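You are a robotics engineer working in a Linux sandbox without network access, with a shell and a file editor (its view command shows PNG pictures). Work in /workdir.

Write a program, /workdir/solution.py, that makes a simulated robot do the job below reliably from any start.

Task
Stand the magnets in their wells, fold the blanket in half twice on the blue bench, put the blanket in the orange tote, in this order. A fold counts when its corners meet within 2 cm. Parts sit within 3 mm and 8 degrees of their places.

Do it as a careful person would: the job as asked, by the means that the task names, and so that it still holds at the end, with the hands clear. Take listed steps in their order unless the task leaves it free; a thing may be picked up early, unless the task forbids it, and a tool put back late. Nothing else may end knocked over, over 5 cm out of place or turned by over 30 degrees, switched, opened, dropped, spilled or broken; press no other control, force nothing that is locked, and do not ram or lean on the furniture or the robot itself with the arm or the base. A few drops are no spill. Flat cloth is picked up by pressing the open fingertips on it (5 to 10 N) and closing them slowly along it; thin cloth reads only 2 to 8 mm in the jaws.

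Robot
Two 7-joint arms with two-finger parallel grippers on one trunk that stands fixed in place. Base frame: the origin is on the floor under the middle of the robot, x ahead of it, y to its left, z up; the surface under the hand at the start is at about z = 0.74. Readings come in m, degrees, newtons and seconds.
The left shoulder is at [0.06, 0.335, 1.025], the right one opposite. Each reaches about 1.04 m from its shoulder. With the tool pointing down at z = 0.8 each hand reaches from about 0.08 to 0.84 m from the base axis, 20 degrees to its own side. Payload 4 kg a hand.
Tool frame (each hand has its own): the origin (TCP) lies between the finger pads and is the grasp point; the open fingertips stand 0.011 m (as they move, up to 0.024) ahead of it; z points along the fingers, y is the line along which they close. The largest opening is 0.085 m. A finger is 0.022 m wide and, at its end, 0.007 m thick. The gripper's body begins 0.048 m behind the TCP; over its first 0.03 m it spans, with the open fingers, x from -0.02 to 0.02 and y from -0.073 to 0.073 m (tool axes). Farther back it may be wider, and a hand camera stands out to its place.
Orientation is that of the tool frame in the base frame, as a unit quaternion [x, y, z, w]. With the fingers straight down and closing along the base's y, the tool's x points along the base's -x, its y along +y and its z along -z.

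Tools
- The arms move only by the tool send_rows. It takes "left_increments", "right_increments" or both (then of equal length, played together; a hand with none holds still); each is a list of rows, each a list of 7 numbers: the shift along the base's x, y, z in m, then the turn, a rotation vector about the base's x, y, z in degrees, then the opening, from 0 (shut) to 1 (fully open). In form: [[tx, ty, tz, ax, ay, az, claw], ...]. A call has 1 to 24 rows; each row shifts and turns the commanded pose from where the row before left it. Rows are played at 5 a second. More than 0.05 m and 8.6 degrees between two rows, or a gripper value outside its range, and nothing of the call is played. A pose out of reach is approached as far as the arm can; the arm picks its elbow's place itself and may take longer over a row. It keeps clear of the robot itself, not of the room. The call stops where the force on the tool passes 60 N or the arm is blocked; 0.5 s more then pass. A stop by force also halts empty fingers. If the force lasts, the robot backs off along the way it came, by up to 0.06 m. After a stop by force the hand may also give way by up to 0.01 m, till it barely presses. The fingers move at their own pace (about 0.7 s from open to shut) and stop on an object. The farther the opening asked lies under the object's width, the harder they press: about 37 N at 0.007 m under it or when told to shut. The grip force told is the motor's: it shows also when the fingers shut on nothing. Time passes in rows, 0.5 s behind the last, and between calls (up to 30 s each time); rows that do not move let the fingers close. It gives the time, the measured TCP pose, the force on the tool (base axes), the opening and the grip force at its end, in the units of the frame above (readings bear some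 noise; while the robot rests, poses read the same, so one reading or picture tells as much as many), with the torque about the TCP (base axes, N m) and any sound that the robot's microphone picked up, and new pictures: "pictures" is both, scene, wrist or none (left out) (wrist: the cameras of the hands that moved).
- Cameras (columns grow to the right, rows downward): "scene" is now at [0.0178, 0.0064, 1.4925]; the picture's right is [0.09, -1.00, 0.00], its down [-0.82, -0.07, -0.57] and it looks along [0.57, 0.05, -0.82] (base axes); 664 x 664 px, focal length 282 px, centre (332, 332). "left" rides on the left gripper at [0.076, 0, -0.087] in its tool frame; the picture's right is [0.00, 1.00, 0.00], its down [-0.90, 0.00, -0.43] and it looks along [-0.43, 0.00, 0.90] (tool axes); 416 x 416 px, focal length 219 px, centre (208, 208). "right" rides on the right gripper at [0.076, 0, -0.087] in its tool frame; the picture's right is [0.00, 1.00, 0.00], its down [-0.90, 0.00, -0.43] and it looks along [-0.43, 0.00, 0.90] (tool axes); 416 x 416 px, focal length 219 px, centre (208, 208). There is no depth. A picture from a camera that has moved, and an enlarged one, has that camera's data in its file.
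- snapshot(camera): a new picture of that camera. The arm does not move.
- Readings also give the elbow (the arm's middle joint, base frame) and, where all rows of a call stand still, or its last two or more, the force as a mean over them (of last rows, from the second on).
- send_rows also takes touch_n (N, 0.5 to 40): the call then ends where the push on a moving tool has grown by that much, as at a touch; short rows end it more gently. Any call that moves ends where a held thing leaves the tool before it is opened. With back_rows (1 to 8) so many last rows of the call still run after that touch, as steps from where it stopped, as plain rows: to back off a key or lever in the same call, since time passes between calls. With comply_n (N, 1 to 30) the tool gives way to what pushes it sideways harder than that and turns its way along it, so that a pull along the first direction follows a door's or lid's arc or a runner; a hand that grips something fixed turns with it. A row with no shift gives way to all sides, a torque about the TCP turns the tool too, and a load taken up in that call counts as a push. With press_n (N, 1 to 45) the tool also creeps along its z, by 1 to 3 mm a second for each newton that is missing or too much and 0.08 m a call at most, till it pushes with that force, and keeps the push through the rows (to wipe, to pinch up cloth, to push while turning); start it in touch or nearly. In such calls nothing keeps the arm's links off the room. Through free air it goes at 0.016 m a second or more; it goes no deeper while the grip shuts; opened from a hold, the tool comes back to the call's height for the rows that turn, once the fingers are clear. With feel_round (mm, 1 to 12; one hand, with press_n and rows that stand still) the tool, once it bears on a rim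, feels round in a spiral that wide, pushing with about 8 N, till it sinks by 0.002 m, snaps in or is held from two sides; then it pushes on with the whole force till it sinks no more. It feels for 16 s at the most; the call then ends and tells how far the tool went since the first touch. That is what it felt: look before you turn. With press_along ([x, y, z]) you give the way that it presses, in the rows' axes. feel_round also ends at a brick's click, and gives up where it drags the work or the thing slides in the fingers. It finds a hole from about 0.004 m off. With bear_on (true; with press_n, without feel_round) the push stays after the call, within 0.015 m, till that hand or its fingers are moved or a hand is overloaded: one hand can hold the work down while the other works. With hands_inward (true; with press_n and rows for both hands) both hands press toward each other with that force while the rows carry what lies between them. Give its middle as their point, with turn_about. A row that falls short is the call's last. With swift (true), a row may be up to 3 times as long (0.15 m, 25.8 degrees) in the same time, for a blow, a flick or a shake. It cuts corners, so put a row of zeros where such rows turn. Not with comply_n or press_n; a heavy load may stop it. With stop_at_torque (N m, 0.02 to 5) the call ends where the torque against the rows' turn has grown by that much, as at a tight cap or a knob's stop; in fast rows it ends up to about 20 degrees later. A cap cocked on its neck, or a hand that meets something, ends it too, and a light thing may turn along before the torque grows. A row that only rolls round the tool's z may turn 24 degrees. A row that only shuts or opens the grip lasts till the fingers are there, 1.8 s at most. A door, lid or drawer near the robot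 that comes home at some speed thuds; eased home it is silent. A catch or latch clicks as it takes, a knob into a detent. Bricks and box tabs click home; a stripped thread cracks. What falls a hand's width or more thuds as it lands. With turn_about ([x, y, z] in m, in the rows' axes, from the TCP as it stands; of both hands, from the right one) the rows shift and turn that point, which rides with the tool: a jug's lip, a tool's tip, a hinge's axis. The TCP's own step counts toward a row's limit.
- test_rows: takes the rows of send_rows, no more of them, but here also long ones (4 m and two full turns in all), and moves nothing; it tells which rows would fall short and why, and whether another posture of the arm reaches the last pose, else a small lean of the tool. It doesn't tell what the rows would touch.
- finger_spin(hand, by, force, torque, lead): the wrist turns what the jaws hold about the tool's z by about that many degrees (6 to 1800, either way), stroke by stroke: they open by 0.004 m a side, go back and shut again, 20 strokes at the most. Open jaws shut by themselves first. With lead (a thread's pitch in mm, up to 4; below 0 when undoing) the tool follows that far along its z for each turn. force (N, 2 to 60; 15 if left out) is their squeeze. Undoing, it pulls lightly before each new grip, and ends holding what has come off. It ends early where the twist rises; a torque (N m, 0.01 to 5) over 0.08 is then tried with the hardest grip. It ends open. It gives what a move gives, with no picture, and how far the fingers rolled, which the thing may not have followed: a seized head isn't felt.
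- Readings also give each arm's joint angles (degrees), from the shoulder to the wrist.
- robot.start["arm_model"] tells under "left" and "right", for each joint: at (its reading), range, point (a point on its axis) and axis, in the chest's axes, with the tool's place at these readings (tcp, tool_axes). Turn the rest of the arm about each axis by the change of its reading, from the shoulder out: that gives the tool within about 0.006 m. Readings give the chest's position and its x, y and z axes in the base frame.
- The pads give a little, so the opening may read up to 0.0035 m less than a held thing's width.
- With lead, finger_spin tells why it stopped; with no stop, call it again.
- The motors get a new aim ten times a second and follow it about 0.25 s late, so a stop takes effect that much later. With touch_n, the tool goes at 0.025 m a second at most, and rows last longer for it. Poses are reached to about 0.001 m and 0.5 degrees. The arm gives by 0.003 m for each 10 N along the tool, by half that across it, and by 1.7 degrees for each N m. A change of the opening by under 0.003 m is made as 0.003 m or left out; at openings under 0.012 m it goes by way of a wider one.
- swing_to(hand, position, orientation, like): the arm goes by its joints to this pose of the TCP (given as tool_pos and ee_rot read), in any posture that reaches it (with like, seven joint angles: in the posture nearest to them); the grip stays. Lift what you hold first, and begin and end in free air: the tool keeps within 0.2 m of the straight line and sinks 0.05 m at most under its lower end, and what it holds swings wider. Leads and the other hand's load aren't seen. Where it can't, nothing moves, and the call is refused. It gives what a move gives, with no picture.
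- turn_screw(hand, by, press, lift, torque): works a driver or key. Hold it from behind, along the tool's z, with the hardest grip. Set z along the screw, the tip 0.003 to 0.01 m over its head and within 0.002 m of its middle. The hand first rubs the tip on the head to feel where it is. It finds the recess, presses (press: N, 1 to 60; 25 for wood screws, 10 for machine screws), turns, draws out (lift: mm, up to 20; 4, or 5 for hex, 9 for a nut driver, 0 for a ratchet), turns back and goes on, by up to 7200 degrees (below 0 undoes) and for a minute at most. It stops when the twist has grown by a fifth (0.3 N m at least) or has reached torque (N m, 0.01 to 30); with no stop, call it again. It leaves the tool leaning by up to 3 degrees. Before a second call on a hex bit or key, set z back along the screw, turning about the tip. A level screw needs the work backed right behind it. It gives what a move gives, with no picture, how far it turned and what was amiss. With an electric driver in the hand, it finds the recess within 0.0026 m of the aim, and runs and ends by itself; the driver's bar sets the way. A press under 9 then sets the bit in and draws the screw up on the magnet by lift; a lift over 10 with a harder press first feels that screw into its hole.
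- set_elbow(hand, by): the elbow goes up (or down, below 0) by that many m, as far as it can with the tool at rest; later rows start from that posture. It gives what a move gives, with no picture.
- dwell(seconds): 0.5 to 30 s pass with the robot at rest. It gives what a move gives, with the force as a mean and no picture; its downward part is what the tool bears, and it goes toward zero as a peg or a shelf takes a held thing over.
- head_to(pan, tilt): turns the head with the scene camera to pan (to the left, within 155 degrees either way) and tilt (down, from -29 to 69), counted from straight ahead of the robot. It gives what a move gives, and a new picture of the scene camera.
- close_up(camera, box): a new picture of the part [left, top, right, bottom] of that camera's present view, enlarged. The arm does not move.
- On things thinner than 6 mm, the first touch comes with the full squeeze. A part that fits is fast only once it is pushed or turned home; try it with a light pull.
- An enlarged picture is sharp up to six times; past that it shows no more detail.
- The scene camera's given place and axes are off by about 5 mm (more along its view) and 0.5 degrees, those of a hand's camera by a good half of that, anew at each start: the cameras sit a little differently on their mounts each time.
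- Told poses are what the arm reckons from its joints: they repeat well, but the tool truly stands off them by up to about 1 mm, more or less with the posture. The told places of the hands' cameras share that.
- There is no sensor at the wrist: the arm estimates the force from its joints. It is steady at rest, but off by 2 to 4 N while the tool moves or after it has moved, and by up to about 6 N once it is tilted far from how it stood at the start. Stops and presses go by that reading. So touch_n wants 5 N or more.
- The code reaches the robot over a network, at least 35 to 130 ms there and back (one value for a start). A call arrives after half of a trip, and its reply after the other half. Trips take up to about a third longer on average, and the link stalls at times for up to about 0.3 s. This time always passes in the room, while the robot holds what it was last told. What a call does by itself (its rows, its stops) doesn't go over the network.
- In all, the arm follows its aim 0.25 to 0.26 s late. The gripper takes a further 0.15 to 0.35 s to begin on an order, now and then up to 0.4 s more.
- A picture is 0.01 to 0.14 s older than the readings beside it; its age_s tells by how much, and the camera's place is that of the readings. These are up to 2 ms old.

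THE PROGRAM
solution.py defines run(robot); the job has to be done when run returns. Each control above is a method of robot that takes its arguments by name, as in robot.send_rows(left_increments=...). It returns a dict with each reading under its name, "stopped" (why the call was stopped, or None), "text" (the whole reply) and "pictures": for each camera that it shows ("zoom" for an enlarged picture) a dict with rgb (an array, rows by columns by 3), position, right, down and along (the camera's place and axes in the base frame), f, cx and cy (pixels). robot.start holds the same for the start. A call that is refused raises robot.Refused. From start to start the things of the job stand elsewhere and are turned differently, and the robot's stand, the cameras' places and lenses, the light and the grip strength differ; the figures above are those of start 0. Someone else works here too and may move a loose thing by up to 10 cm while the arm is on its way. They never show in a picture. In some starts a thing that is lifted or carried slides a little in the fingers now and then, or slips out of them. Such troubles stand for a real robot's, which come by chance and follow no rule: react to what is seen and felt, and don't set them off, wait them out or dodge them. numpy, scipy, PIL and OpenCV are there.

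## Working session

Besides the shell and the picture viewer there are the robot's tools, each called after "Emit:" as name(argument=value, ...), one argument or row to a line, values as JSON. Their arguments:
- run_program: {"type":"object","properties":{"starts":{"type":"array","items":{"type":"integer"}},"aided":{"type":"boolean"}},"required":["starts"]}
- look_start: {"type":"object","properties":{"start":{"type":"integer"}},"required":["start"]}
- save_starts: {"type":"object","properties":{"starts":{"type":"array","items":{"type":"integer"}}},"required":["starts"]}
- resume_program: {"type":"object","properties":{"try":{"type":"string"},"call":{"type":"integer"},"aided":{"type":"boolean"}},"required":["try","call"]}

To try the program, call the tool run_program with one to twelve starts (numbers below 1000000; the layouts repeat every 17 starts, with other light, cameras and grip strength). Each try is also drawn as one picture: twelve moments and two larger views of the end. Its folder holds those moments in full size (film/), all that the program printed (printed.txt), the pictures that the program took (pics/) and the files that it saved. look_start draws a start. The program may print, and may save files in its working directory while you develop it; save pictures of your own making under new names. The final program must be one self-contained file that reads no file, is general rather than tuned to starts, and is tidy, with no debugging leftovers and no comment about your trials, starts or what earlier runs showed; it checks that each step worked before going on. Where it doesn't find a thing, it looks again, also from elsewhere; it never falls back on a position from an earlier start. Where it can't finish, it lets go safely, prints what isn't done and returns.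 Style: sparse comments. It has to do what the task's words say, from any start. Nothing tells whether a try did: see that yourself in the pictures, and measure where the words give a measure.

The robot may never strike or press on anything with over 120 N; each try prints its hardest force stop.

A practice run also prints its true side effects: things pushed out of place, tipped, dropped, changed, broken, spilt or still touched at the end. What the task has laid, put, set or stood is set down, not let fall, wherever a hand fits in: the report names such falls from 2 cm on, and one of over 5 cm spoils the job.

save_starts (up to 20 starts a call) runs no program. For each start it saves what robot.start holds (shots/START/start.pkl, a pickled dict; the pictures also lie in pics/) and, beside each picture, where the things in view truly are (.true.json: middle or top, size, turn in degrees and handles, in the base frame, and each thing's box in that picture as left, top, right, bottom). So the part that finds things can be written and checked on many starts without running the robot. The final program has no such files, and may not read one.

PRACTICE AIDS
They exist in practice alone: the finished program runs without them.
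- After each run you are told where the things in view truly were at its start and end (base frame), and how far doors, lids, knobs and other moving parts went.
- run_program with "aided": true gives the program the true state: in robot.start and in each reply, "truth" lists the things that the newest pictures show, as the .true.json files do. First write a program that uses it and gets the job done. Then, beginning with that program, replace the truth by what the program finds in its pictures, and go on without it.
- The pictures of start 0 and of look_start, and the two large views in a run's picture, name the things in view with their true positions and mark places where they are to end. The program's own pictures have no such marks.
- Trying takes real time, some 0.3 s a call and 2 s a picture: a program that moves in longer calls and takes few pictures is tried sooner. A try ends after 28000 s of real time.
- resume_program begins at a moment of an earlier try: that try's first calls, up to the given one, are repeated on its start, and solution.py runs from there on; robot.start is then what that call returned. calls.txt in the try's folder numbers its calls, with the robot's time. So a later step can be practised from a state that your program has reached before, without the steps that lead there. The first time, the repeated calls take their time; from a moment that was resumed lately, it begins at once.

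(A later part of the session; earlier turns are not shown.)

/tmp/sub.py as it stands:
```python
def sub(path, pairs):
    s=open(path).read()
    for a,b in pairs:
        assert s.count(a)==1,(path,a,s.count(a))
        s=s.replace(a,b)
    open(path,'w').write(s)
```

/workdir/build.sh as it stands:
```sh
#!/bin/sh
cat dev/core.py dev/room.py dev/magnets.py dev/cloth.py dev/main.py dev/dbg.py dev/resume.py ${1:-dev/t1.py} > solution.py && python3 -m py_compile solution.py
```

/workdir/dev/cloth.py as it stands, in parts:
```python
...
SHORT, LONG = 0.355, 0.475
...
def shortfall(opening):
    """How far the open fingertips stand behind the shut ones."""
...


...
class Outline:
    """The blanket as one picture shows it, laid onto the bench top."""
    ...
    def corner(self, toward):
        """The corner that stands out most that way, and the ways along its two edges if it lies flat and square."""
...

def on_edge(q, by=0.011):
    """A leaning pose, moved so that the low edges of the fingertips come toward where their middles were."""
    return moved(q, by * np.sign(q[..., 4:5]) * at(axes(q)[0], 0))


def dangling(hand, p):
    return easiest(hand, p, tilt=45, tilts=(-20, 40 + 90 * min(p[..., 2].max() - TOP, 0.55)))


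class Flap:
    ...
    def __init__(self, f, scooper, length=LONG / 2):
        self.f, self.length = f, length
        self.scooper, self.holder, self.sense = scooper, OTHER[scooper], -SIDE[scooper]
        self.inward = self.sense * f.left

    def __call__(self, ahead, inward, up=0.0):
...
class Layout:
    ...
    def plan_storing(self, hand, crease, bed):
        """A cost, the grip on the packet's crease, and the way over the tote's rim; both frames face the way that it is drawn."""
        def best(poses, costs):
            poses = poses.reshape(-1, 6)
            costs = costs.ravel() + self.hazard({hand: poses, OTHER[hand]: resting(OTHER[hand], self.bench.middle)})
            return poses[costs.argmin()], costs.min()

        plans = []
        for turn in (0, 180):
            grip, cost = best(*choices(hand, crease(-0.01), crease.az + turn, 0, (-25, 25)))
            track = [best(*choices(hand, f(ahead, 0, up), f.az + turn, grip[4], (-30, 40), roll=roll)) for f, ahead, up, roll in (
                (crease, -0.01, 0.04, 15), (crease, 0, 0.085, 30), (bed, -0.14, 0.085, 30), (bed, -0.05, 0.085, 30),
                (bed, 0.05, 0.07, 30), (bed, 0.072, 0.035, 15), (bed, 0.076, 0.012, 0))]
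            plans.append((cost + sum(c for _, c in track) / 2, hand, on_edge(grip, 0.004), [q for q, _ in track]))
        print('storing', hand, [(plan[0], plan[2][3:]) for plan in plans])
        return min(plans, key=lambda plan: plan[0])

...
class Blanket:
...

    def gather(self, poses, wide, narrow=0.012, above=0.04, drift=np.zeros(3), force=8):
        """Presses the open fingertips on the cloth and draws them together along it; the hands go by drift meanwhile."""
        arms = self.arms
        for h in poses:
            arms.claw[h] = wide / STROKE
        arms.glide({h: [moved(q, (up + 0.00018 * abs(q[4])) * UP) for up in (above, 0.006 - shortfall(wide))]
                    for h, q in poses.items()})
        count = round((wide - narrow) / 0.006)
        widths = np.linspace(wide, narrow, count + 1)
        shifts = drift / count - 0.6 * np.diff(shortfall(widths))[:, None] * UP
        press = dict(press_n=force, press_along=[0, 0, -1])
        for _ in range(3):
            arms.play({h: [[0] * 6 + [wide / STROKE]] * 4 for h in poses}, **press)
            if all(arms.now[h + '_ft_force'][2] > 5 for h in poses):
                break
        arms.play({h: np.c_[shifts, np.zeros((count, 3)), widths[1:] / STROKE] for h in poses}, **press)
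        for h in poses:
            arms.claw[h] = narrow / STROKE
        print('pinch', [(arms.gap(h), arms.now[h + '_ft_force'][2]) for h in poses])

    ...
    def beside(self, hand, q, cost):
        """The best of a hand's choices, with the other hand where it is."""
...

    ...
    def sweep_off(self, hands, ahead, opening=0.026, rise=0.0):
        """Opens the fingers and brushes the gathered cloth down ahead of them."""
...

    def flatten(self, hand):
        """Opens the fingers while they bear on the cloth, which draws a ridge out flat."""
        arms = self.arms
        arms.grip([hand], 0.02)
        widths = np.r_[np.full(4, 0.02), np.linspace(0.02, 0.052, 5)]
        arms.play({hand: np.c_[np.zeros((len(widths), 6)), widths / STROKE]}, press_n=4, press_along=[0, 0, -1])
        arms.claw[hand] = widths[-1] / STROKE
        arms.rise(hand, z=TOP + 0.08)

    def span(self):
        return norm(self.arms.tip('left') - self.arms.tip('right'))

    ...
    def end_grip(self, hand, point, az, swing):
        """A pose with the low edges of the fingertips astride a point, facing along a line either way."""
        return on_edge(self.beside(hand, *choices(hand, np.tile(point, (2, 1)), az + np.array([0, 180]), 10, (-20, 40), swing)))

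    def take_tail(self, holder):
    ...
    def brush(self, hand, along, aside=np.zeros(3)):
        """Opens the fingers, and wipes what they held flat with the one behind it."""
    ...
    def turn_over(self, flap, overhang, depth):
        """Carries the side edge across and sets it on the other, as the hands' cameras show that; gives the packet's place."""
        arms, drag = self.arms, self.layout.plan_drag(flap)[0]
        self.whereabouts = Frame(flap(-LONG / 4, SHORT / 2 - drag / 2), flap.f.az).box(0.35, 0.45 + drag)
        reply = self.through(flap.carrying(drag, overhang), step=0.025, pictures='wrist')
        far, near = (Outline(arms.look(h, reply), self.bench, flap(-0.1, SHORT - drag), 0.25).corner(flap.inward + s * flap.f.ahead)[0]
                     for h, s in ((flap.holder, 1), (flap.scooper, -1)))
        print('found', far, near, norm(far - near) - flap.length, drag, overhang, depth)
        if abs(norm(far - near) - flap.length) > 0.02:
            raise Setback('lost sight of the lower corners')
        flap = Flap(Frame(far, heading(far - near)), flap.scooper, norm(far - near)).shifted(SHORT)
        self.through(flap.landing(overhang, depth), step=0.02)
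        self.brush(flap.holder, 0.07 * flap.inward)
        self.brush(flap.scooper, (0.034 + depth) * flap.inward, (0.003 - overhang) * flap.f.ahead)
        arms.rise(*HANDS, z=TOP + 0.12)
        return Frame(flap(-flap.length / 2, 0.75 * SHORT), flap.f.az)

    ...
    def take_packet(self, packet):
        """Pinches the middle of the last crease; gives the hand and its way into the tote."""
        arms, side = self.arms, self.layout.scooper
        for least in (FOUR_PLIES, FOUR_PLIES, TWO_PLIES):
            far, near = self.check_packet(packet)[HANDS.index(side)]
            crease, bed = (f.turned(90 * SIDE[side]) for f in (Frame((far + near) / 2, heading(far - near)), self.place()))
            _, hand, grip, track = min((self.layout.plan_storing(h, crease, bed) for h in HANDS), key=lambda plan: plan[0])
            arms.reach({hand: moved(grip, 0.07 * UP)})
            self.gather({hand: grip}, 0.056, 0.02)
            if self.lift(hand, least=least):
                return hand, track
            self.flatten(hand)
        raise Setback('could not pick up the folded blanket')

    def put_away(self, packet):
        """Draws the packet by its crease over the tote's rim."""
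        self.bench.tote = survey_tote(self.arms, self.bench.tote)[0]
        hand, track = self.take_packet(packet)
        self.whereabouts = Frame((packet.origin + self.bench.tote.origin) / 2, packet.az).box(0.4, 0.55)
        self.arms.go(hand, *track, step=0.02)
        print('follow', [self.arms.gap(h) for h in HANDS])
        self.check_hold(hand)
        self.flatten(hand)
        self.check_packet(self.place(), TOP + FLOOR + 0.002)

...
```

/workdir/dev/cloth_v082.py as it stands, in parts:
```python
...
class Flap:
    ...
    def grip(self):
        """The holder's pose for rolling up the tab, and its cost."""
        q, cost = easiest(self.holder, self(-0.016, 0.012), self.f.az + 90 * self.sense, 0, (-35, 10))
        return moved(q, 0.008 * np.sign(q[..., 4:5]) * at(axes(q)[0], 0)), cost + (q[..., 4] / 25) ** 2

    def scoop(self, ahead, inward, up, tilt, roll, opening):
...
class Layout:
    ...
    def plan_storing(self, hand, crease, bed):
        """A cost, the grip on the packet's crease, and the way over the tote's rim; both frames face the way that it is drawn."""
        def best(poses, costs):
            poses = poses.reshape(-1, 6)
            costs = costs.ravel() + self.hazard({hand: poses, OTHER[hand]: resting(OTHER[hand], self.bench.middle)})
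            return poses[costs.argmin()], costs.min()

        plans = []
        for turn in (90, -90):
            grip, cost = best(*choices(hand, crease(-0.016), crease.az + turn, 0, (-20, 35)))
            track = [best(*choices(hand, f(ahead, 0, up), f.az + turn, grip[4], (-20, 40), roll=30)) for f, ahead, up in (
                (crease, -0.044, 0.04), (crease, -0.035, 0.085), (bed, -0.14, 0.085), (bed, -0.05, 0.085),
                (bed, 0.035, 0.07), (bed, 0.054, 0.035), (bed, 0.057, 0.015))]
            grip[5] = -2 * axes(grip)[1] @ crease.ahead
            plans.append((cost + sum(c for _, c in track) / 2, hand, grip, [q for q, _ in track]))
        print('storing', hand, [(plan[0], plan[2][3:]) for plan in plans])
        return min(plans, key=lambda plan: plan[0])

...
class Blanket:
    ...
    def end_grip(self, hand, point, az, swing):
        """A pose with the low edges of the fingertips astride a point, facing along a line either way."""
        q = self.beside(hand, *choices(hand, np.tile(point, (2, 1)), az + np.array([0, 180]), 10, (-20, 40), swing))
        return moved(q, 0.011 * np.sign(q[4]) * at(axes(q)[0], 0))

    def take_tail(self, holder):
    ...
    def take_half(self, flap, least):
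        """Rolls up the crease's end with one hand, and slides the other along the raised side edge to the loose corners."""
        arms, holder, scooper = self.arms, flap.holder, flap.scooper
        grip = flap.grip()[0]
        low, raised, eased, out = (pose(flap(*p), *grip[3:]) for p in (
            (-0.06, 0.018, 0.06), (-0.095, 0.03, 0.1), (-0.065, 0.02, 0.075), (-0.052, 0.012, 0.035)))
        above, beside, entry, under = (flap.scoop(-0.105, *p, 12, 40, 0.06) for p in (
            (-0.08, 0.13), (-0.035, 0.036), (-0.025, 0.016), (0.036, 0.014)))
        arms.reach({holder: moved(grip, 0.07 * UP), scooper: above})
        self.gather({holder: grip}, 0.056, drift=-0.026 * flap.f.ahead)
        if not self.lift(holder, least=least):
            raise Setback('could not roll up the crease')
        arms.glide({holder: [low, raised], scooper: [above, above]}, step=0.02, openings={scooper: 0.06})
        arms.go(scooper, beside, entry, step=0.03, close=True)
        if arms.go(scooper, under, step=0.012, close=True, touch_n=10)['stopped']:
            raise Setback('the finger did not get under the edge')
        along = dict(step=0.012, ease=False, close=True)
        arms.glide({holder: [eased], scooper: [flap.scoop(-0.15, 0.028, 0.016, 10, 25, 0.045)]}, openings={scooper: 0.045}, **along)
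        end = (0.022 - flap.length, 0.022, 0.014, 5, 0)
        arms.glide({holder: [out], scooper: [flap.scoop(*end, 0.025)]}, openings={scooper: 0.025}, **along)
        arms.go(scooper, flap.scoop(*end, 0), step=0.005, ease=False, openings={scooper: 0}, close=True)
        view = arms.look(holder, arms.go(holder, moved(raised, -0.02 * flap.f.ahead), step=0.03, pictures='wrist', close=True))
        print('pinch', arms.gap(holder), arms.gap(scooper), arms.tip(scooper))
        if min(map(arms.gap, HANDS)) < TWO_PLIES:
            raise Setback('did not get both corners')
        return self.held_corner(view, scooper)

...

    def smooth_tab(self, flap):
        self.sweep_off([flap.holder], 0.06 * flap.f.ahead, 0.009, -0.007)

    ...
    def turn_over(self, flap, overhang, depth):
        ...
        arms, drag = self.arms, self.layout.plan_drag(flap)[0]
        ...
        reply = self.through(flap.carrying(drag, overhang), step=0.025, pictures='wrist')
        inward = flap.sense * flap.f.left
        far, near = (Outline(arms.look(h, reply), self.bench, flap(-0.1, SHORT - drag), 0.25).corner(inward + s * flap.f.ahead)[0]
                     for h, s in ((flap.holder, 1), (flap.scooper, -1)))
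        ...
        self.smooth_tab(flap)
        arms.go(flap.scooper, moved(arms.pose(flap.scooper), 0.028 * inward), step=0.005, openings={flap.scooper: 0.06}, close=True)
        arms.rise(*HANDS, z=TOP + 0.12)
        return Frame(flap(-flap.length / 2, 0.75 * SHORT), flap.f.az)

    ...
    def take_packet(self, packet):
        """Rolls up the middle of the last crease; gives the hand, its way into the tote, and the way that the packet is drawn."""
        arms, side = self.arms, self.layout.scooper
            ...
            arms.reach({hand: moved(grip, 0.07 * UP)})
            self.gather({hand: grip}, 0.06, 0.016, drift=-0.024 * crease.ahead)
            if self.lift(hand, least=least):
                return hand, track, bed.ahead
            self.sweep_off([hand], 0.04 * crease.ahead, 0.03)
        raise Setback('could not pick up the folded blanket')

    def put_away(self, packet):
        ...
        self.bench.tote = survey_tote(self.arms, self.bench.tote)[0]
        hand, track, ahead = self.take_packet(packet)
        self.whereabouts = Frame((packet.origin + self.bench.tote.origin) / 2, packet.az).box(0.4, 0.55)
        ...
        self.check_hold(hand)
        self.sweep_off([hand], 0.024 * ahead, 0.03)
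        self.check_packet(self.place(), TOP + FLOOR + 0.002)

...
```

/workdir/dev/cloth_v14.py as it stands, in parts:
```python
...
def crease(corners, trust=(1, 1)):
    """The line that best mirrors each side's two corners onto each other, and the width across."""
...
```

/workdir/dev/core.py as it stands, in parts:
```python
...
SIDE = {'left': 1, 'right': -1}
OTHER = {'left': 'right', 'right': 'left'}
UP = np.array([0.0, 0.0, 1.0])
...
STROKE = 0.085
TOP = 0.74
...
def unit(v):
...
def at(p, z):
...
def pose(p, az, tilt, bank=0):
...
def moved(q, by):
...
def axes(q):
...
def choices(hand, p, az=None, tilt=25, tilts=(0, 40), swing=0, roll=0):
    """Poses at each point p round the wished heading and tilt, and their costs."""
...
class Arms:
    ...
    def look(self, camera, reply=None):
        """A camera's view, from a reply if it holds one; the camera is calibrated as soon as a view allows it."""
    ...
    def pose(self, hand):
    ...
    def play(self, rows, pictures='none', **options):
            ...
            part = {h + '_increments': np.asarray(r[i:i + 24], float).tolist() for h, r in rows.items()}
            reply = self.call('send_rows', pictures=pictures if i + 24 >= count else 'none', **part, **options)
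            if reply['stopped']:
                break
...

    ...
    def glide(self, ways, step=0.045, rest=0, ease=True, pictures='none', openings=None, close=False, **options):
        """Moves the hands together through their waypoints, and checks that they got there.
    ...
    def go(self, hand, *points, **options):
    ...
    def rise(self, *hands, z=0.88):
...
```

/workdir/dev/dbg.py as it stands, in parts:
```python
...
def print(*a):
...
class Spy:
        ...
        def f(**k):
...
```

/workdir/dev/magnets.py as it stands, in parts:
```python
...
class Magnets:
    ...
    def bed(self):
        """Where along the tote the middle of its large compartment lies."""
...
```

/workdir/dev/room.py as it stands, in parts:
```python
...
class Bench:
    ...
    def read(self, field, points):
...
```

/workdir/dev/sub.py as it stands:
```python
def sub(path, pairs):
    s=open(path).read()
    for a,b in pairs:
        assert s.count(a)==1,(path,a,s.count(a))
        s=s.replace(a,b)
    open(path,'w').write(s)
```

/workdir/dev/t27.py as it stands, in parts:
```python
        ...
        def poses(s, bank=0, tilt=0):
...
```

```bash
cd /workdir; for f in runs/082_start*/log.txt runs/07[5-9]*/log.txt runs/08[01]*/log.txt; do echo "== $f"; grep -A0 "gather<take_half\|lift<take_half" $f | sed 's/send_rows //; s/<fold_again[^ ]*//; s/real=[0-9]*//' | cut -c1-150; grep -B3 "reach<take_half" $f | grep "size\|TRUE" | cut -c1-170; done 2>&1 | cut -c1-170 | head -150
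```

```text
== runs/082_start68/log.txt
== runs/082_start69/log.txt
[136] gather<take_half t=328.2   | l [0.5888 0.0304 0.7443] F[-0.8, 1.2, 3.0] gap 0.0559 g0.1 q[  19   53   -5   79  -15   43 -101]
[137] gather<take_half t=329.6   | l [0.589  0.0301 0.7408] F[-0.3, 2.3, 6.0] gap 0.0564 g1.1 q[  19   54   -5   79  -15   43 -101]
[138] gather<take_half t=331.6   | l [0.5649 0.0304 0.7451] F[1.1, 2.8, 7.6] gap 0.0109 g0.9 q[  20   51   -5   85  -15   39 -101]
--
[139] lift<take_half t=333.7   | l [0.5637 0.0304 0.7455] F[0.6, 2.4, 6.2] gap 0.0044 g23.0 q[  20   51   -5   85  -15   39 -101]
--
[140] lift<take_half t=334.7   | l [0.5624 0.0306 0.7674] F[0.1, 1.0, 1.5] gap 0.0044 g22.7 q[  20   49   -5   84  -15   42 -102]
## size [-3.1423 -2.642 ] [-3.1413  0.6417] [1.8298 1.3127 1.1112 1.0098] [0.6105 0.3778 0.3762 0.3826 0.6043 0.026  0.3694 0.027 ]
##      TRUE [353, 6, 338, 25, 359, 332] [[377, 30, 1], [381, 383, 7], [381, 389, 5], [391, 51, 3]] top 0.751
== runs/082_start70/log.txt
[198] gather<take_half t=520.0   | l [0.6443 0.2198 0.7415] F[0.9, -0.3, 0.6] gap 0.0561 g0.0 q[   6   56   -9   72   10   53 -109]
[199] gather<take_half t=521.4   | l [0.6462 0.2194 0.738 ] F[0.4, 2.0, 8.0] gap 0.0568 g2.1 q[   6   56   -9   71   10   53 -109]
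--
[200] gather<take_half t=524.0   | l [0.622  0.2183 0.7427] F[1.5, 1.8, 9.1] gap 0.0121 g0.3 q[   6   53   -9   78   10   49 -110]
--
[201] lift<take_half t=525.6   | l [0.6207 0.2183 0.7426] F[1.6, 0.1, 6.6] gap 0.0068 g20.4 q[   6   53   -9   78    9   49 -109]
--
[202] lift<take_half t=526.6   | l [0.6188 0.2194 0.7615] F[0.9, -0.2, 0.1] gap 0.0068 g20.3 q[   6   51   -9   78    9   52 -109]
## size [-3.0375 -4.4214] [-0.064  -2.3004] [1.9275 2.0391 0.7483 0.6516] [0.6557 0.5627 0.4214 0.5556 0.6608 0.2078 0.4278 0.203 ]
##      TRUE [351, 2, 351, 2, 352, 350] [[436, 204, 3], [431, 555, 5], [431, 556, 3], [437, 205, 1]] top 0.753
== runs/082_start71/log.txt
[186] gather<take_half t=425.5   | l [0.6508 0.1322 0.7431] F[-0.5, -2.7, 1.1] gap 0.056 g0.1 q[  12   58   -9   67    3   54 -108]
[187] gather<take_half t=426.8   | l [0.651  0.1319 0.739 ] F[0.0, -1.6, 7.3] gap 0.0565 g1.5 q[  12   58   -8   67    3   54 -108]
[188] gather<take_half t=428.7   | l [0.6278 0.1317 0.7436] F[2.2, -2.3, 7.4] gap 0.0105 g0.7 q[  12   55   -8   74    2   50 -109]
--
[189] lift<take_half t=430.3   | l [0.626  0.1318 0.7437] F[1.1, -2.7, 5.0] gap 0.0027 g7.5 q[  12   55   -8   74    2   50 -109]
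--
[198] gather<take_half t=449.3   | l [0.6803 0.1374 0.7446] F[-0.6, -2.8, 0.8] gap 0.056 g0.0 q[   9   60   -7   63   -4   54 -108]
[199] gather<take_half t=450.6   | l [0.681  0.1372 0.7393] F[-1.1, -1.4, 6.4] gap 0.0565 g1.3 q[   9   60   -7   63   -4   54 -107]
[200] gather<take_half t=453.1   | l [0.6566 0.1347 0.7436] F[0.7, -0.4, 6.8] gap 0.0107 g0.8 q[  10   57   -7   70   -4   49 -108]
--
[201] lift<take_half t=454.6   | l [0.6556 0.1345 0.7437] F[0.6, -1.1, 5.5] gap 0.0035 g5.3 q[  10   57   -7   70   -4   50 -108]
--
[202] lift<take_half t=455.6   | l [0.6543 0.1348 0.765 ] F[0.4, -1.9, -0.3] gap 0.0032 g3.8 q[  10   55   -7   70   -4   52 -108]
## size [-0.9393 -2.6774] [-4.502  -1.0789] [1.6035 1.4993 1.3172 0.6671] [0.6642 0.4786 0.4276 0.4793 0.6663 0.1281 0.4315 0.1254]
##      TRUE [356, 14, 353, 2, 355, 354] [[430, 120, 1], [428, 476, 1], [429, 475, 15], [430, 122, 3]] top 0.755
## size [-2.0543 -4.3552] [-7.1501  0.9257] [1.3715 1.6128 1.148  1.7783] [0.6665 0.4813 0.4319 0.4617 0.697  0.1348 0.4654 0.1074]
##      TRUE [353, 13, 353, 13, 352, 354] [[461, 106, 1], [431, 458, 1], [432, 457, 14], [474, 106, 4]] top 0.761
== runs/082_start73/log.txt
[162] gather<take_half t=393.3   | l [0.6337 0.0249 0.7441] F[-0.4, -2.5, -0.3] gap 0.0561 g0.0 q[  17   58   -9   67   -9   49 -106]
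[163] gather<take_half t=394.6   | l [0.6344 0.0245 0.7397] F[-0.3, 1.4, 6.7] gap 0.0568 g2.1 q[  17   59   -8   67   -9   49 -106]
[164] gather<take_half t=396.6   | l [0.6112 0.0247 0.7443] F[3.3, -1.3, 9.1] gap 0.0116 g0.2 q[  18   56   -8   74   -9   45 -106]
--
[165] lift<take_half t=398.7   | l [0.6096 0.0248 0.7444] F[-1.4, 0.2, 7.4] gap 0.0027 g27.7 q[  18   56   -8   74   -9   45 -107]
--
[174] gather<take_half t=418.1   | l [0.6633 0.0334 0.7453] F[-1.0, 0.5, 0.3] gap 0.0564 g0.0 q[  13   60   -9   66  -14   47 -104]
[175] gather<take_half t=419.5   | l [0.6653 0.0334 0.7407] F[-1.1, -0.5, 7.1] gap 0.0571 g2.0 q[  13   60   -9   66  -15   47 -104]
[176] gather<take_half t=421.9   | l [0.6417 0.0303 0.744 ] F[1.9, -0.9, 7.0] gap 0.0122 g1.1 q[  13   57  -10   72  -15   42 -104]
--
[177] lift<take_half t=423.5   | l [0.6408 0.0303 0.7451] F[-0.8, -0.8, 7.9] gap 0.0041 g6.1 q[  14   57   -9   72  -15   43 -104]
--
[178] lift<take_half t=424.5   | l [0.6379 0.0306 0.7627] F[-0.9, 0.8, -1.8] gap 0.0037 g4.4 q[  14   55   -9   72  -15   45 -105]
## size [3.255  1.0167] [4.3586 7.5391] [2.5728 1.3615 1.3149 0.8049] [0.6484 0.3804 0.4077 0.3806 0.6492 0.021  0.4107 0.0181]
##      TRUE [355, 4, 356, 3, 359, 352] [[411, 378, 1], [415, 23, 1], [413, 19, 2], [410, 375, 3]] top 0.75
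## size [1.8228 1.8344] [ 0.2337 10.4865] [2.1228 2.1282 0.8775 1.0128] [0.6451 0.3852 0.4064 0.3671 0.6798 0.0316 0.4421 0.0034]
##      TRUE [355, 5, 357, 3, 360, 352] [[411, 365, 1], [444, 11, 1], [445, 6, 2], [410, 362, 3]] top 0.752
== runs/082_start74/log.txt
== runs/082_start75/log.txt
[205] gather<take_half t=515.2   | l [ 0.6133 -0.1487  0.7474] F[-0.8, -1.6, 2.6] gap 0.0563 g0.0 q[ 34  64  12  61 -50  51 -89]
[206] gather<take_half t=516.6   | l [ 0.6135 -0.1492  0.7435] F[-0.9, -0.6, 7.5] gap 0.0563 g0.5 q[ 34  64  12  61 -50  51 -88]
[207] gather<take_half t=518.5   | l [ 0.5903 -0.1494  0.7467] F[1.3, -1.2, 7.5] gap 0.0107 g0.8 q[ 36  61  11  68 -52  47 -86]
--
[208] lift<take_half t=520.1   | l [ 0.5883 -0.1491  0.7466] F[0.7, -1.7, 3.9] gap 0.0067 g13.0 q[ 36  61  11  68 -51  47 -87]
--
[209] lift<take_half t=521.3   | l [ 0.5867 -0.1488  0.7675] F[-0.2, 0.9, -0.5] gap 0.0067 g13.0 q[ 36  59  12  68 -50  49 -88]
## size [-4.6585 -5.7249] [-7.4161 -0.2551] [1.8843 1.5057 0.7175 1.067 ] [ 0.6338  0.1935  0.4011  0.2022  0.6293 -0.1541  0.3975 -0.1526]
##      TRUE [357, 4, 357, 10, 361, 353] [[402, -157, 1], [402, 200, 1], [402, 204, 3], [402, -153, 11]] top 0.751
== runs/082_start77/log.txt
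[160] gather<take_half t=380.0   | l [ 0.5765 -0.2411  0.7479] F[1.0, -1.9, 1.4] gap 0.0559 g0.1 q[  32   66  -10   60  -31   37 -103]
[161] gather<take_half t=381.3   | l [ 0.5771 -0.2415  0.7448] F[-0.1, 0.1, 5.6] gap 0.0564 g1.5 q[  32   66  -10   60  -32   37 -103]
[162] gather<take_half t=383.4   | l [ 0.5547 -0.2427  0.7482] F[3.4, 0.5, 8.5] gap 0.0124 g1.1 q[  32   64  -12   66  -33   32 -102]
--
[163] lift<take_half t=384.9   | l [ 0.5524 -0.2425  0.7475] F[0.9, 0.0, 5.3] gap 0.0032 g11.2 q[  33   64  -11   66  -32   33 -102]
--
[164] lift<take_half t=385.9   | l [ 0.5504 -0.2411  0.7663] F[0.8, -0.7, -2.0] gap 0.0032 g11.1 q[  33   62  -10   66  -32   35 -103]
## size [-2.5251 -0.6909] [-1.7124  2.4128] [2.2186 2.4985 1.3102 0.71  ] [ 0.5915  0.1073  0.3566  0.107   0.5923 -0.246   0.3555 -0.2504]
##      TRUE [353, 5, 353, 9, 358, 348] [[357, -247, 1], [359, 106, 3], [357, 111, 3], [359, -242, 9]] top 0.749
== runs/082_start80/log.txt
[168] gather<take_half t=423.4   | l [0.6132 0.0109 0.7439] F[-1.3, -0.2, -1.4] gap 0.0561 g0.2 q[  12   59  -22   71    7   46 -118]
[169] gather<take_half t=424.7   | l [0.6148 0.0104 0.7408] F[-0.1, 3.5, 7.5] gap 0.0568 g2.5 q[  12   59  -22   70    7   46 -118]
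--
[170] gather<take_half t=426.7   | l [0.592  0.0099 0.7456] F[3.3, 0.3, 9.5] gap 0.0117 g1.7 q[  12   56  -22   77    7   42 -119]
--
[171] lift<take_half t=428.2   | l [0.5894 0.0101 0.7454] F[-0.2, 1.5, 7.4] gap 0.0077 g28.3 q[  12   56  -22   78    6   42 -119]
--
[172] lift<take_half t=429.2   | l [0.5875 0.0111 0.7644] F[-0.7, 0.5, -2.9] gap 0.0077 g27.1 q[  12   54  -22   77    6   44 -119]
## size [-2.0156 -2.7135] [-1.8871 -1.778 ] [1.8652 2.9436 0.666  0.8689] [0.6217 0.3599 0.3862 0.3571 0.6298 0.0068 0.3951 0.004 ]
##      TRUE [353, 2, 341, 15, 352, 342] [[398, 4, 17], [394, 357, 6], [393, 356, 4], [408, 15, 13]] top 0.757
== runs/082_start82/log.txt
[148] gather<take_half t=353.1   | l [0.6672 0.0904 0.7428] F[0.0, -0.7, 0.7] gap 0.0561 g0.0 q[  15   60   -3   62   -9   55 -103]
[149] gather<take_half t=354.4   | l [0.6677 0.0903 0.7399] F[-0.2, 0.5, 7.4] gap 0.0565 g1.9 q[  15   60   -3   62   -9   55 -103]
[150] gather<take_half t=356.4   | l [0.645  0.0899 0.7435] F[2.5, -0.3, 8.1] gap 0.012 g4.1 q[  16   57   -3   69   -9   51 -104]
--
[151] lift<take_half t=358.0   | l [0.6425 0.0896 0.7433] F[0.4, -0.6, 6.2] gap 0.0036 g9.5 q[  16   57   -3   69   -9   51 -104]
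--
[152] lift<take_half t=359.0   | l [0.641  0.0906 0.7628] F[-0.4, -1.4, -2.4] gap 0.0036 g9.5 q[  16   55   -2   68   -9   53 -104]
## size [-3.313  -0.3683] [-4.7393 -0.5124] [2.1703 1.4992 0.6886 1.1668] [0.6815 0.4368 0.4474 0.4349 0.6834 0.0865 0.4463 0.0804]
##      TRUE [352, 9, 354, 5, 358, 348] [[452, 437, 1], [454, 85, 3], [447, 79, 5], [449, 433, 2]] top 0.756
== runs/082_start83/log.txt
[277] gather<take_half t=730.6   | l [0.6567 0.0328 0.7452] F[-2.0, 0.0, 5.0] gap 0.056 g0.0 q[  18   60   -4   62  -14   54 -100]
[278] gather<take_half t=732.0   | l [0.6561 0.0328 0.7416] F[-1.7, 0.5, 6.3] gap 0.056 g0.1 q[  18   61   -4   62  -14   54 -100]
[279] gather<take_half t=734.5   | l [0.6317 0.0334 0.7457] F[1.7, 0.6, 6.7] gap 0.0128 g5.2 q[  18   58   -4   68  -14   50 -100]
--
[280] lift<take_half t=736.2   | l [0.631  0.0335 0.7451] F[-0.3, 0.6, 3.7] gap 0.0036 g10.1 q[  18   57   -4   69  -14   50 -100]
--
[281] lift<take_half t=737.2   | l [0.63   0.0337 0.7686] F[-1.8, 2.4, 2.0] gap 0.0036 g9.8 q[  18   55   -4   68  -14   52 -101]
## size [-2.4056 -1.7255] [-3.4988  0.8895] [3.9487 1.3984 0.9171 0.9619] [0.6786 0.3792 0.4436 0.3876 0.6721 0.0277 0.4363 0.0318]
##      TRUE [354, 10, 349, 18, 360, 343] [[439, 27, 1], [451, 381, 1], [446, 387, 8], [442, 38, 15]] top 0.755
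== runs/082_start84/log.txt
== runs/075_start53/log.txt
== runs/076_start53/log.txt
[9] gather<take_half t=211.6   | l [0.649  0.2156 0.7418] F[1.7, -2.5, 0.4] gap 0.0559 g0.0 q[ 14  56   8  71  -8  54 -95]
[10] gather<take_half t=213.0   | l [0.6498 0.2157 0.7373] F[0.5, -2.2, 7.7] gap 0.0564 g1.9 q[ 14  56   8  70  -8  54 -95]
[11] gather<take_half t=214.9   | l [0.6262 0.216  0.7414] F[3.2, -1.1, 6.6] gap 0.0113 g0.5 q[ 15  53   8  77  -8  50 -95]
--
[12] lift<take_half t=217.5   | l [0.6227 0.2167 0.7614] F[2.2, -1.1, -1.7] gap 0.0039 g29.6 q[ 16  51   8  77  -8  52 -95]
## size [-5.1493 -5.3824] [-1.5997  3.6495] [2.3389 0.8426 0.734  0.7528] [0.6754 0.5568 0.4432 0.5652 0.6652 0.2035 0.4331 0.2067]
##      TRUE [357, 6, 354, 10, 363, 348] [[448, 571, 1], [435, 214, 1], [433, 208, 1], [443, 562, 1]] top 0.753
== runs/077_start53/log.txt
[9] gather<take_half t=211.6   | l [0.6501 0.2172 0.7412] F[1.9, -3.4, 0.8] gap 0.0559 g0.0 q[ 14  56   7  71  -8  54 -95]
[10] gather<take_half t=213.0   | l [0.6512 0.2169 0.7377] F[-0.2, -1.5, 8.5] gap 0.0564 g1.3 q[ 14  56   7  71  -8  54 -95]
[11] gather<take_half t=214.9   | l [0.6271 0.217  0.7428] F[3.3, -1.4, 7.4] gap 0.012 g2.6 q[ 15  53   8  78  -8  50 -95]
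--
[12] lift<take_half t=217.5   | l [0.6238 0.2172 0.7628] F[1.9, -1.6, -2.1] gap 0.0044 g6.0 q[ 16  51   8  77  -8  52 -95]
## size [-5.2762 -4.9429] [-1.6452  4.3345] [2.3159 0.8497 0.8577 0.9586] [0.6751 0.5586 0.443  0.5656 0.6659 0.2053 0.4333 0.2063]
##      TRUE [356, 7, 354, 10, 363, 347] [[447, 571, 1], [435, 215, 1], [434, 208, 1], [442, 562, 1]] top 0.753
== runs/078_start53/log.txt
[9] gather<take_half t=211.6   | l [0.6487 0.216  0.7419] F[1.6, -2.5, 0.2] gap 0.0559 g0.0 q[ 14  55   7  72  -8  53 -95]
[10] gather<take_half t=212.9   | l [0.6499 0.2161 0.7376] F[-0.4, -2.2, 8.1] gap 0.0564 g1.8 q[ 14  56   7  71  -8  53 -95]
[11] gather<take_half t=214.9   | l [0.6273 0.2158 0.7427] F[2.3, -1.3, 8.6] gap 0.0115 g6.4 q[ 15  52   7  78  -8  49 -95]
--
[12] lift<take_half t=218.0   | l [0.6229 0.2164 0.7619] F[1.9, -1.0, -2.0] gap 0.0037 g29.8 q[ 15  51   8  78  -8  52 -95]
## size [-4.6217 -5.8321] [-0.4049  3.3247] [2.3761 0.8107 0.74   0.6418] [0.6753 0.5585 0.4425 0.565  0.6646 0.2041 0.4329 0.2068]
##      TRUE [356, 7, 354, 10, 363, 347] [[448, 571, 1], [434, 215, 1], [433, 208, 1], [443, 562, 1]] top 0.753
== runs/079_start53/log.txt
[11] gather<take_half t=211.8   | l [0.6485 0.2155 0.7415] F[1.0, -1.6, 0.3] gap 0.0559 g0.0 q[ 15  56   8  71  -8  54 -96]
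[12] gather<take_half t=213.2   | l [0.649  0.2154 0.7375] F[-0.4, 0.3, 7.1] gap 0.0564 g0.9 q[ 15  56   8  71  -8  53 -95]
[13] gather<take_half t=215.2   | l [0.6262 0.2158 0.7419] F[2.6, -2.0, 6.9] gap 0.0113 g0.9 q[ 15  53   8  78  -8  49 -95]
--
[14] lift<take_half t=217.8   | l [0.6226 0.216  0.7617] F[1.9, -1.0, -2.3] gap 0.0039 g29.7 q[ 16  51   8  77  -8  52 -95]
== runs/080_start41/log.txt
== runs/081_start58/log.txt
```

```bash
cd /workdir; cp dev/cloth.py dev/cloth_cross.py; cp dev/cloth_v082.py dev/cloth.py; cat > /tmp/e3.py <<'EOF'
exec(open('dev/sub.py').read())
sub('dev/cloth.py', [
('''        return moved(q, 0.008 * np.sign(q[..., 4:5]) * at(axes(q)[0], 0)), cost + (q[..., 4] / 25) ** 2
''', '''        return on_edge(q, 0.008), cost + (q[..., 4] / 25) ** 2
'''),
('''def dangling(hand, p):''', '''def on_edge(q, by=0.011):
    """A leaning pose, moved so that the low edges of the fingertips come toward where their middles were."""
    return moved(q, by * np.sign(q[..., 4:5]) * at(axes(q)[0], 0))


def dangling(hand, p):'''),
('''        q = self.beside(hand, *choices(hand, np.tile(point, (2, 1)), az + np.array([0, 180]), 10, (-20, 40), swing))
        return moved(q, 0.011 * np.sign(q[4]) * at(axes(q)[0], 0))
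''', '''        return on_edge(self.beside(hand, *choices(hand, np.tile(point, (2, 1)), az + np.array([0, 180]), 10, (-20, 40), swing)))
'''),
('''        for turn in (90, -90):
            grip, cost = best(*choices(hand, crease(-0.016), crease.az + turn, 0, (-20, 35)))
            track = [best(*choices(hand, f(ahead, 0, up), f.az + turn, grip[4], (-20, 40), roll=30)) for f, ahead, up in (
                (crease, -0.044, 0.04), (crease, -0.035, 0.085), (bed, -0.14, 0.085), (bed, -0.05, 0.085),
                (bed, 0.035, 0.07), (bed, 0.054, 0.035), (bed, 0.057, 0.015))]
            grip[5] = -2 * axes(grip)[1] @ crease.ahead
            plans.append((cost + sum(c for _, c in track) / 2, hand, grip, [q for q, _ in track]))
''', '''        for turn in (0, 180):
            grip, cost = best(*choices(hand, crease(-0.011), crease.az + turn, 0, (-25, 25)))
            track = [best(*choices(hand, f(ahead, 0, up), f.az + turn, grip[4], (-30, 40), roll=roll)) for f, ahead, up, roll in (
                (crease, -0.01, 0.04, 15), (crease, 0, 0.085, 30), (bed, -0.14, 0.085, 30), (bed, -0.05, 0.085, 30),
                (bed, 0.05, 0.07, 30), (bed, 0.072, 0.035, 15), (bed, 0.076, 0.012, 0))]
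            plans.append((cost + sum(c for _, c in track) / 2, hand, on_edge(grip, 0.004), [q for q, _ in track]))
'''),
('''        self.scooper, self.holder, self.sense = scooper, OTHER[scooper], -SIDE[scooper]
''', '''        self.scooper, self.holder, self.sense = scooper, OTHER[scooper], -SIDE[scooper]
        self.inward = self.sense * f.left
'''),
('''    def smooth_tab(self, flap):
''', '''    def brush(self, hand, along, aside):
        """Opens the fingers, and wipes what they held flat with the one behind it."""
        q = self.arms.pose(hand)
        low = at(q, TOP + 0.008 + 0.00018 * abs(q[4]))
        self.arms.go(hand, moved(q, 0.02 * unit(along)), step=0.005, ease=False, openings={hand: 0.04}, close=True)
        self.arms.go(hand, *(moved(low, d) for d in (0.55 * along + aside / 3, along + aside, along + aside + 0.04 * UP)),
                     step=0.015, ease=False, close=True)

    def smooth_tab(self, flap):
'''),
('''        inward = flap.sense * flap.f.left
        far, near = (Outline(arms.look(h, reply), self.bench, flap(-0.1, SHORT - drag), 0.25).corner(inward + s * flap.f.ahead)[0]''',
'''        far, near = (Outline(arms.look(h, reply), self.bench, flap(-0.1, SHORT - drag), 0.25).corner(flap.inward + s * flap.f.ahead)[0]'''),
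('''        arms.go(flap.scooper, moved(arms.pose(flap.scooper), 0.028 * inward), step=0.005, openings={flap.scooper: 0.06}, close=True)
''', '''        self.brush(flap.scooper, (0.034 + depth) * flap.inward, (0.003 - overhang) * flap.f.ahead)
'''),
('''        """Rolls up the middle of the last crease;''', '''        """Pinches the middle of the last crease;'''),
('''            self.gather({hand: grip}, 0.06, 0.016, drift=-0.024 * crease.ahead)
''', '''            self.gather({hand: grip}, 0.066, 0.018)
'''),
('''            self.sweep_off([hand], 0.04 * crease.ahead, 0.03)
        raise''', '''            self.flatten(hand)
        raise'''),
('''        self.sweep_off([hand], 0.024 * ahead, 0.03)
''', '''        self.flatten(hand)
'''),
('''    def span(self):''', '''    def flatten(self, hand):
        """Opens the fingers while they bear on the cloth, which draws a ridge out flat."""
        arms = self.arms
        arms.grip([hand], 0.02)
        widths = np.r_[np.full(4, 0.02), np.linspace(0.02, 0.06, 6)]
        arms.play({hand: np.c_[np.zeros((len(widths), 6)), widths / STROKE]}, press_n=4, press_along=[0, 0, -1])
        arms.claw[hand] = widths[-1] / STROKE
        arms.rise(hand, z=TOP + 0.08)

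    def span(self):'''),
('''return hand, track, bed.ahead''', '''return hand, track'''),
('''        hand, track, ahead = self.take_packet(packet)''', '''        hand, track = self.take_packet(packet)'''),
('''gives the hand, its way into the tote, and the way that the packet is drawn."""''', '''gives the hand and its way into the tote."""'''),
('''    def gather(self, poses, wide, narrow=0.012, above=0.04, drift=np.zeros(3), force=8):
        """Presses the open fingertips on the cloth and draws them together along it; the hands go by drift meanwhile."""
        arms = self.arms
        for h in poses:
            arms.claw[h] = wide / STROKE
        arms.glide({h: [moved(q, (up + 0.00018 * abs(q[4])) * UP) for up in (above, 0.006 - shortfall(wide))]
                    for h, q in poses.items()})
        count = round((wide - narrow) / 0.006)
        widths = np.linspace(wide, narrow, count + 1)
        shifts = drift / count - 0.6 * np.diff(shortfall(widths))[:, None] * UP
        press = dict(press_n=force, press_along=[0, 0, -1])
''', '''    def gather(self, poses, wide, narrow=0.012, push=np.zeros(3)):
        """Presses the open fingertips on the cloth and draws them together along it.

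        With a way to push, one finger stays on the cloth while the other, set lower, comes along the bench.
        """
        arms = self.arms
        count = round((wide - narrow) / 0.006)
        widths = np.linspace(wide, narrow, count + 1)
        banks = np.degrees(0.0035 / (widths + 0.012))
        shifts = 0.59 * (wide - narrow) / count * push - 0.6 * np.diff(shortfall(widths))[:, None] * UP
        turns = np.outer(np.diff(banks), np.cross(push, UP))
        arms.claw.update(dict.fromkeys(poses, wide / STROKE))
        arms.glide({h: [q + [0, 0, up + 0.00018 * abs(q[4]), 0, 0, banks[0] * axes(q)[1] @ push] for up in (0.04, 0.006 - shortfall(wide))]
                    for h, q in poses.items()})
        press = dict(press_n=8, press_along=[0, 0, -1])
'''),
('''        arms.play({h: np.c_[shifts, np.zeros((count, 3)), widths[1:] / STROKE] for h in poses}, **press)
        for h in poses:
            arms.claw[h] = narrow / STROKE
''', '''        arms.play({h: np.c_[shifts, turns, widths[1:] / STROKE] for h in poses}, **press)
        arms.claw.update(dict.fromkeys(poses, narrow / STROKE))
'''),
('''0.056, drift=-0.026 * flap.f.ahead)''', '''0.056, push=-flap.f.ahead)'''),
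])
EOF
python3 /tmp/e3.py; cat > /tmp/c.py <<'EOF'
exec(open('/workdir/dev/chk3.py').read().split("if __name__")[0])
q=pose([0.6,0.2,TOP],90,0); push=np.array([-1.,0,0])
q2=q+[0,0,0,0,0,5*axes(q)[1]@push]; print(axes(q2)[1], 'outer finger dz', -(axes(q2)[1]@push)*axes(q2)[1][2])
R=Rotation.from_rotvec(5*np.cross(push,UP),degrees=True); print(R.apply(axes(q)[1]))
EOF
python3 /tmp/c.py; ./build.sh dev/t33.py
```

```text
[ 0.996 -0.    -0.087] outer finger dz -0.08682408883346517
[ 0.996 -0.    -0.087]
```

Emit:
resume_program(
  try="068_start53",
  call=63,
  aided=true,
)

```text
start 53: the program ran to its end; ended at 261 s after 26 calls; force stops 0; side effects: spark blanket is still touched; picture: runs/084_start53/film.png
truly, at the start (base frame, m): magnet middle [0.494, -0.23, 0.757], turned -92.0 degrees; magnet middle [0.55, -0.253, 0.757], turned 2.0 degrees; magnet middle [0.622, -0.236, 0.757], turned -80.0 degrees; magnet middle [0.886, -0.148, 0.757], turned -121.0 degrees; magnet middle [0.778, -0.253, 0.757], turned -119.0 degrees; blanket middle [0.64, 0.321, 0.765], its own corners [[0.501, 0.353, 0.741], [0.606, 0.287, 0.741], [0.72, 0.382, 0.741], [0.679, 0.27, 0.756]], 19% lying open; blue bench top [0.725, 0.434, 0.74], turned 90.0 degrees; orange tote top [0.648, -0.065, 0.744], turned -90.0 degrees; small wire spool middle [0.55, -0.428, 0.769], turned -90.0 degrees; tote middle [0.62, -0.065, 0.756], turned -90.0 degrees; spool washer middle [0.66, -0.385, 0.745], turned -90.0 degrees; brake disc middle [0.66, -0.46, 0.745], turned -90.0 degrees
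truly, at the end (base frame, m): magnet middle [0.494, -0.23, 0.757], turned -92.0 degrees; magnet middle [0.55, -0.253, 0.757], turned 2.0 degrees; magnet middle [0.622, -0.236, 0.757], turned -80.0 degrees; magnet middle [0.886, -0.148, 0.757], turned -121.0 degrees; magnet middle [0.778, -0.253, 0.757], turned -119.0 degrees; blanket middle [0.575, 0.235, 0.746], its own corners [[0.468, 0.323, 0.741], [0.46, 0.293, 0.763], [0.472, 0.288, 0.774], [0.462, 0.313, 0.741]], 26% lying open; orange tote top [0.648, -0.065, 0.744], turned -90.0 degrees; tote middle [0.62, -0.065, 0.756], turned -90.0 degrees; fire grate middle [0.48, 0.7, 0.752], turned 0.0 degrees; flue top middle [0.6, 0.697, 0.75], turned -90.0 degrees; firebrick liner middle [0.74, 0.726, 0.803], turned -90.0 degrees
```

```bash
cd /workdir; grep -v '^     >' runs/084_start53/log.txt | cut -c1-200 | sed -n 12,150p | grep -v "room\|TRUE\|snapshot"
```

```text
[7] send_rows reach<view_at<overlook<inspect<measure t=211.7 real=31 left | l [0.5161 0.3832 1.0649] F[1.2, -1.4, -0.8] gap 0.0849 g0.1 q[-14  16 -10  80   3  78  -2]
## shift left None [0.9962 1.     0.9755]
## size [-4.9402 -5.906 ] [-1.416   4.1713] [2.6297 0.8199 0.7552 0.9269] [0.6762 0.5579 0.4437 0.5648 0.6657 0.2045 0.4341 0.2058]
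[8] send_rows reach<take_half<fold_again t=215.6 real=34  | l [0.6499 0.2173 0.8098] F[0.7, -1.1, -1.7] gap 0.0849 g0.1 q[ 14  50   6  68  -5  62 -97] | r [0.5433 0.1472 0.8817] F[-1.0, 1.3, 1.4] gap 
[9] send_rows gather<take_half<fold_again t=217.2 real=36  | l [0.6495 0.2167 0.7413] F[0.8, 0.2, -3.2] gap 0.0559 g0.0 q[ 13  58   6  66  -7  60 -96]
[10] send_rows gather<take_half<fold_again t=218.5 real=40  | l [0.6509 0.2167 0.7359] F[-0.7, 1.8, 9.7] gap 0.0573 g2.4 q[ 13  58   6  66  -7  59 -96]
[11] send_rows gather<take_half<fold_again t=220.5 real=49  | l [0.6265 0.216  0.7412] F[4.8, -0.8, 7.4] gap 0.0124 g4.2 q[ 13  58   6  65  -7  64 -96]
     c [[0.453, 0.567, 0.741], [0.435, 0.211, 0.741], [0.433, 0.204, 0.741], [0.448, 0.558, 0.741]] open 0.49 top 0.765
## pinch [(0.0124, 7.4)]
[12] send_rows lift<take_half<fold_again t=222.1 real=57  | l [0.6237 0.2159 0.7412] F[1.8, -1.1, 8.1] gap 0.0044 g6.7 q[ 13  59   6  65  -7  65 -96]
     c [[0.455, 0.568, 0.741], [0.428, 0.213, 0.741], [0.427, 0.207, 0.741], [0.449, 0.559, 0.741]] open 0.49 top 0.765
## lifted [(0.0044, 6.7)]
[13] send_rows lift<take_half<fold_again t=223.0 real=61  | l [0.6211 0.2165 0.7599] F[0.5, 0.6, -2.8] gap 0.0032 g3.1 q[ 13  57   6  64  -7  67 -96]
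     c [[0.456, 0.57, 0.741], [0.422, 0.216, 0.741], [0.421, 0.21, 0.741], [0.45, 0.561, 0.741]] open 0.49 top 0.778
## lifted [(0.0032, 3.1)]
[14] send_rows take_half<fold_again t=225.2 real=69  | l [0.5706 0.2349 0.8394] F[0.1, -3.7, -0.4] gap 0.0032 g3.2 q[ 15  38   8  87  -6  55 -96] | r [0.5423 0.1466 0.8819] F[1.5, 1.3, 0.4] gap 0.06 g
     c [[0.458, 0.57, 0.741], [0.421, 0.215, 0.741], [0.42, 0.208, 0.741], [0.452, 0.561, 0.741]] open 0.42 top 0.857
[15] send_rows take_half<fold_again t=227.3 real=76  | r [0.542  0.203  0.7681] F[1.9, 0.6, 1.8] gap 0.06 g0.0 q[  7  69 -48  94 -15  -8  34]
[16] send_rows take_half<fold_again t=230.6 real=87  | r [0.5441 0.262  0.7657] F[0.9, -0.3, 0.9] gap 0.06 g0.1 q[ 16  69 -43  86 -18  -5  32]
[17] send_rows take_half<fold_again t=231.9 real=93  | l [0.6009 0.2249 0.8153] F[0.9, -0.5, -0.2] gap 0.0032 g2.6 q[ 15  44   8  81  -6  56 -96] | r [0.5065 0.2494 0.7692] F[2.7, 1.0, 2.6] gap 0.0449
     c [[0.462, 0.57, 0.741], [0.403, 0.22, 0.741], [0.413, 0.209, 0.741], [0.456, 0.562, 0.741]] open 0.47 top 0.833
[18] send_rows take_half<fold_again t=234.5 real=103  | l [0.6132 0.2171 0.7745] F[0.9, -2.4, -1.1] gap 0.0032 g2.7 q[ 15  49   7  79  -7  53 -95] | r [0.4563 0.2363 0.7625] F[0.6, 1.2, 0.1] gap 0.024
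     c [[0.462, 0.57, 0.741], [0.401, 0.224, 0.747], [0.416, 0.211, 0.76], [0.456, 0.562, 0.741]] open 0.49 top 0.792
[19] send_rows take_half<fold_again t=235.8 real=109  | r [0.4565 0.2275 0.7543] F[1.6, 2.4, 1.6] gap 0.0028 g30.4 q[  8  73 -54  99 -32 -11  14]
     c [[0.462, 0.57, 0.741], [0.403, 0.222, 0.746], [0.416, 0.211, 0.764], [0.456, 0.562, 0.741]] open 0.49 top 0.792
[20] send_rows take_half<fold_again t=237.8 real=118 left | l [0.5508 0.2351 0.8397] F[1.4, -1.8, -1.2] gap 0.0032 g3.2 q[ 16  36   8  91  -6  53 -95]
     c [[0.462, 0.57, 0.741], [0.403, 0.222, 0.745], [0.416, 0.211, 0.764], [0.456, 0.562, 0.741]] open 0.42 top 0.857
## pinch 0.0032 0.0028 [0.4562 0.2277 0.7542]
## cloth [34 34 33 33 34 34 33 31 30 29 28 28 28 28 27 26 26 23 12 11  9  8  2  0  0  0  0  0  0  0  0  0  0  0  0  0  0  0  0  0  0  0  0  0  0  0  0  0  0  0] [11 17 17 18 18 18 18 18 18 18 18 18 18
[21] send_rows through<turn_over<fold_again t=245.5 real=156  | l [0.5922 0.1    0.8919] F[-1.2, -2.5, -1.5] gap 0.0023 g29.8 q[ 17  45  -6  63  -2  74 -64] | r [0.4799 0.1001 0.8306] F[-0.4, -1.1, 1.
     c [[0.47, 0.322, 0.741], [0.436, 0.104, 0.797], [0.436, 0.102, 0.821], [0.464, 0.313, 0.741]] open 0.33 top 0.909
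[22] send_rows through<turn_over<fold_again t=248.6 real=171 right+left | l [0.5918 0.1511 0.88  ] F[0.4, 0.1, -0.3] gap 0.0023 g29.6 q[  6  43 -24  74  18  66   9] | r [0.4798 0.1502 0.8201] F[2.4, -
     c [[0.469, 0.32, 0.741], [0.435, 0.154, 0.788], [0.436, 0.155, 0.811], [0.463, 0.311, 0.741]] open 0.32 top 0.896
## follow [0.0023, 0.0023]
## found [0.6975 0.309  0.74  ] [0.4693 0.3164 0.74  ] -0.003253362717224123 0.27 0.0465 0.023
[23] send_rows through<turn_over<fold_again t=254.8 real=209  | l [0.6416 0.3035 0.7576] F[-1.3, -1.8, 4.7] gap 0.0023 g30.0 q[ 10  61 -17  69  46  71  48] | r [0.5141 0.2893 0.7546] F[2.5, 0.1, 5.5] 
     c [[0.47, 0.323, 0.741], [0.463, 0.296, 0.757], [0.472, 0.292, 0.768], [0.465, 0.313, 0.741]] open 0.26 top 0.776
## follow [0.0023, 0.0023]
[24] send_rows grip<sweep_off<smooth_tab<turn_over<fold_again t=257.3 real=225  | l [0.6412 0.3032 0.7591] F[2.0, -0.4, -1.1] gap 0.0092 g0.1 q[ 10  61 -17  68  46  71  48]
     c [[0.469, 0.324, 0.741], [0.462, 0.296, 0.757], [0.471, 0.292, 0.768], [0.464, 0.314, 0.741]] open 0.26 top 0.779
[25] send_rows sweep_off<smooth_tab<turn_over<fold_again t=260.1 real=239  | l [0.7014 0.303  0.8334] F[0.9, -0.9, -0.7] gap 0.0092 g0.1 q[ 11  63 -17  48  44  85  62]
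     c [[0.468, 0.323, 0.741], [0.461, 0.296, 0.757], [0.47, 0.291, 0.768], [0.463, 0.313, 0.742]] open 0.26 top 0.772
[26] send_rows brush<turn_over<fold_again t=261.4 real=244  | r [0.5122 0.2895 0.7521] F[0.6, 0.6, -1.1] gap 0.0071 g0.3 q[ 58  84  25   2 -16  88 -58]
     c [[0.468, 0.323, 0.741], [0.46, 0.293, 0.763], [0.472, 0.288, 0.774], [0.462, 0.313, 0.741]] open 0.26 top 0.774
## Traceback (most recent call last):
  File "solution.py", line 1989, in run
    f = b.fold_again(Frame(at(mid, TOP), 0.0))
  File "solution.py", line 1828, in fold_again
    return self.turn_over(flap, *hold)
           ~~~~~~~~~~~~~~^^^^^^^^^^^^^
  File "solution.py", line 1813, in turn_over
    self.brush(flap.scooper, (0.034 + depth) * flap.inward, (0.003 - overhang) * flap.f.ahead)
    ~~~~~~~~~~^^^^^^^^^^^^^^^^^^^^^^^^^^^^^^^^^^^^^^^^^^^^^^^^^^^^^^^^^^^^^^^^^^^^^^^^^^^^^^^^
  File "solution.py", line 1776, in brush
    self.arms.go(hand, moved(q, 0.02 * unit(along)), step=0.005, ease=False, openings={hand: 0.04}, close=True)
    ~~~~~~~~~~~~^^^^^^^^^^^^^^^^^^^^^^^^^^^^^^^^^^^^^^^^^^^^^^^^^^^^^^^^^^^^^^^^^^^^^^^^^^^^^^^^^^^^^^^^^^^^^^^
  File "solution.py", line 462, in go
    return self.glide({hand: points}, **options)
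           ~~~~~~~~~~^^^^^^^^^^^^^^^^^^^^^^^^^^^
  File "solution.py", line 458, in glide
    raise Setback('a hand did not get to its place')
<run_path>.Setback: a hand did not get to its place
```

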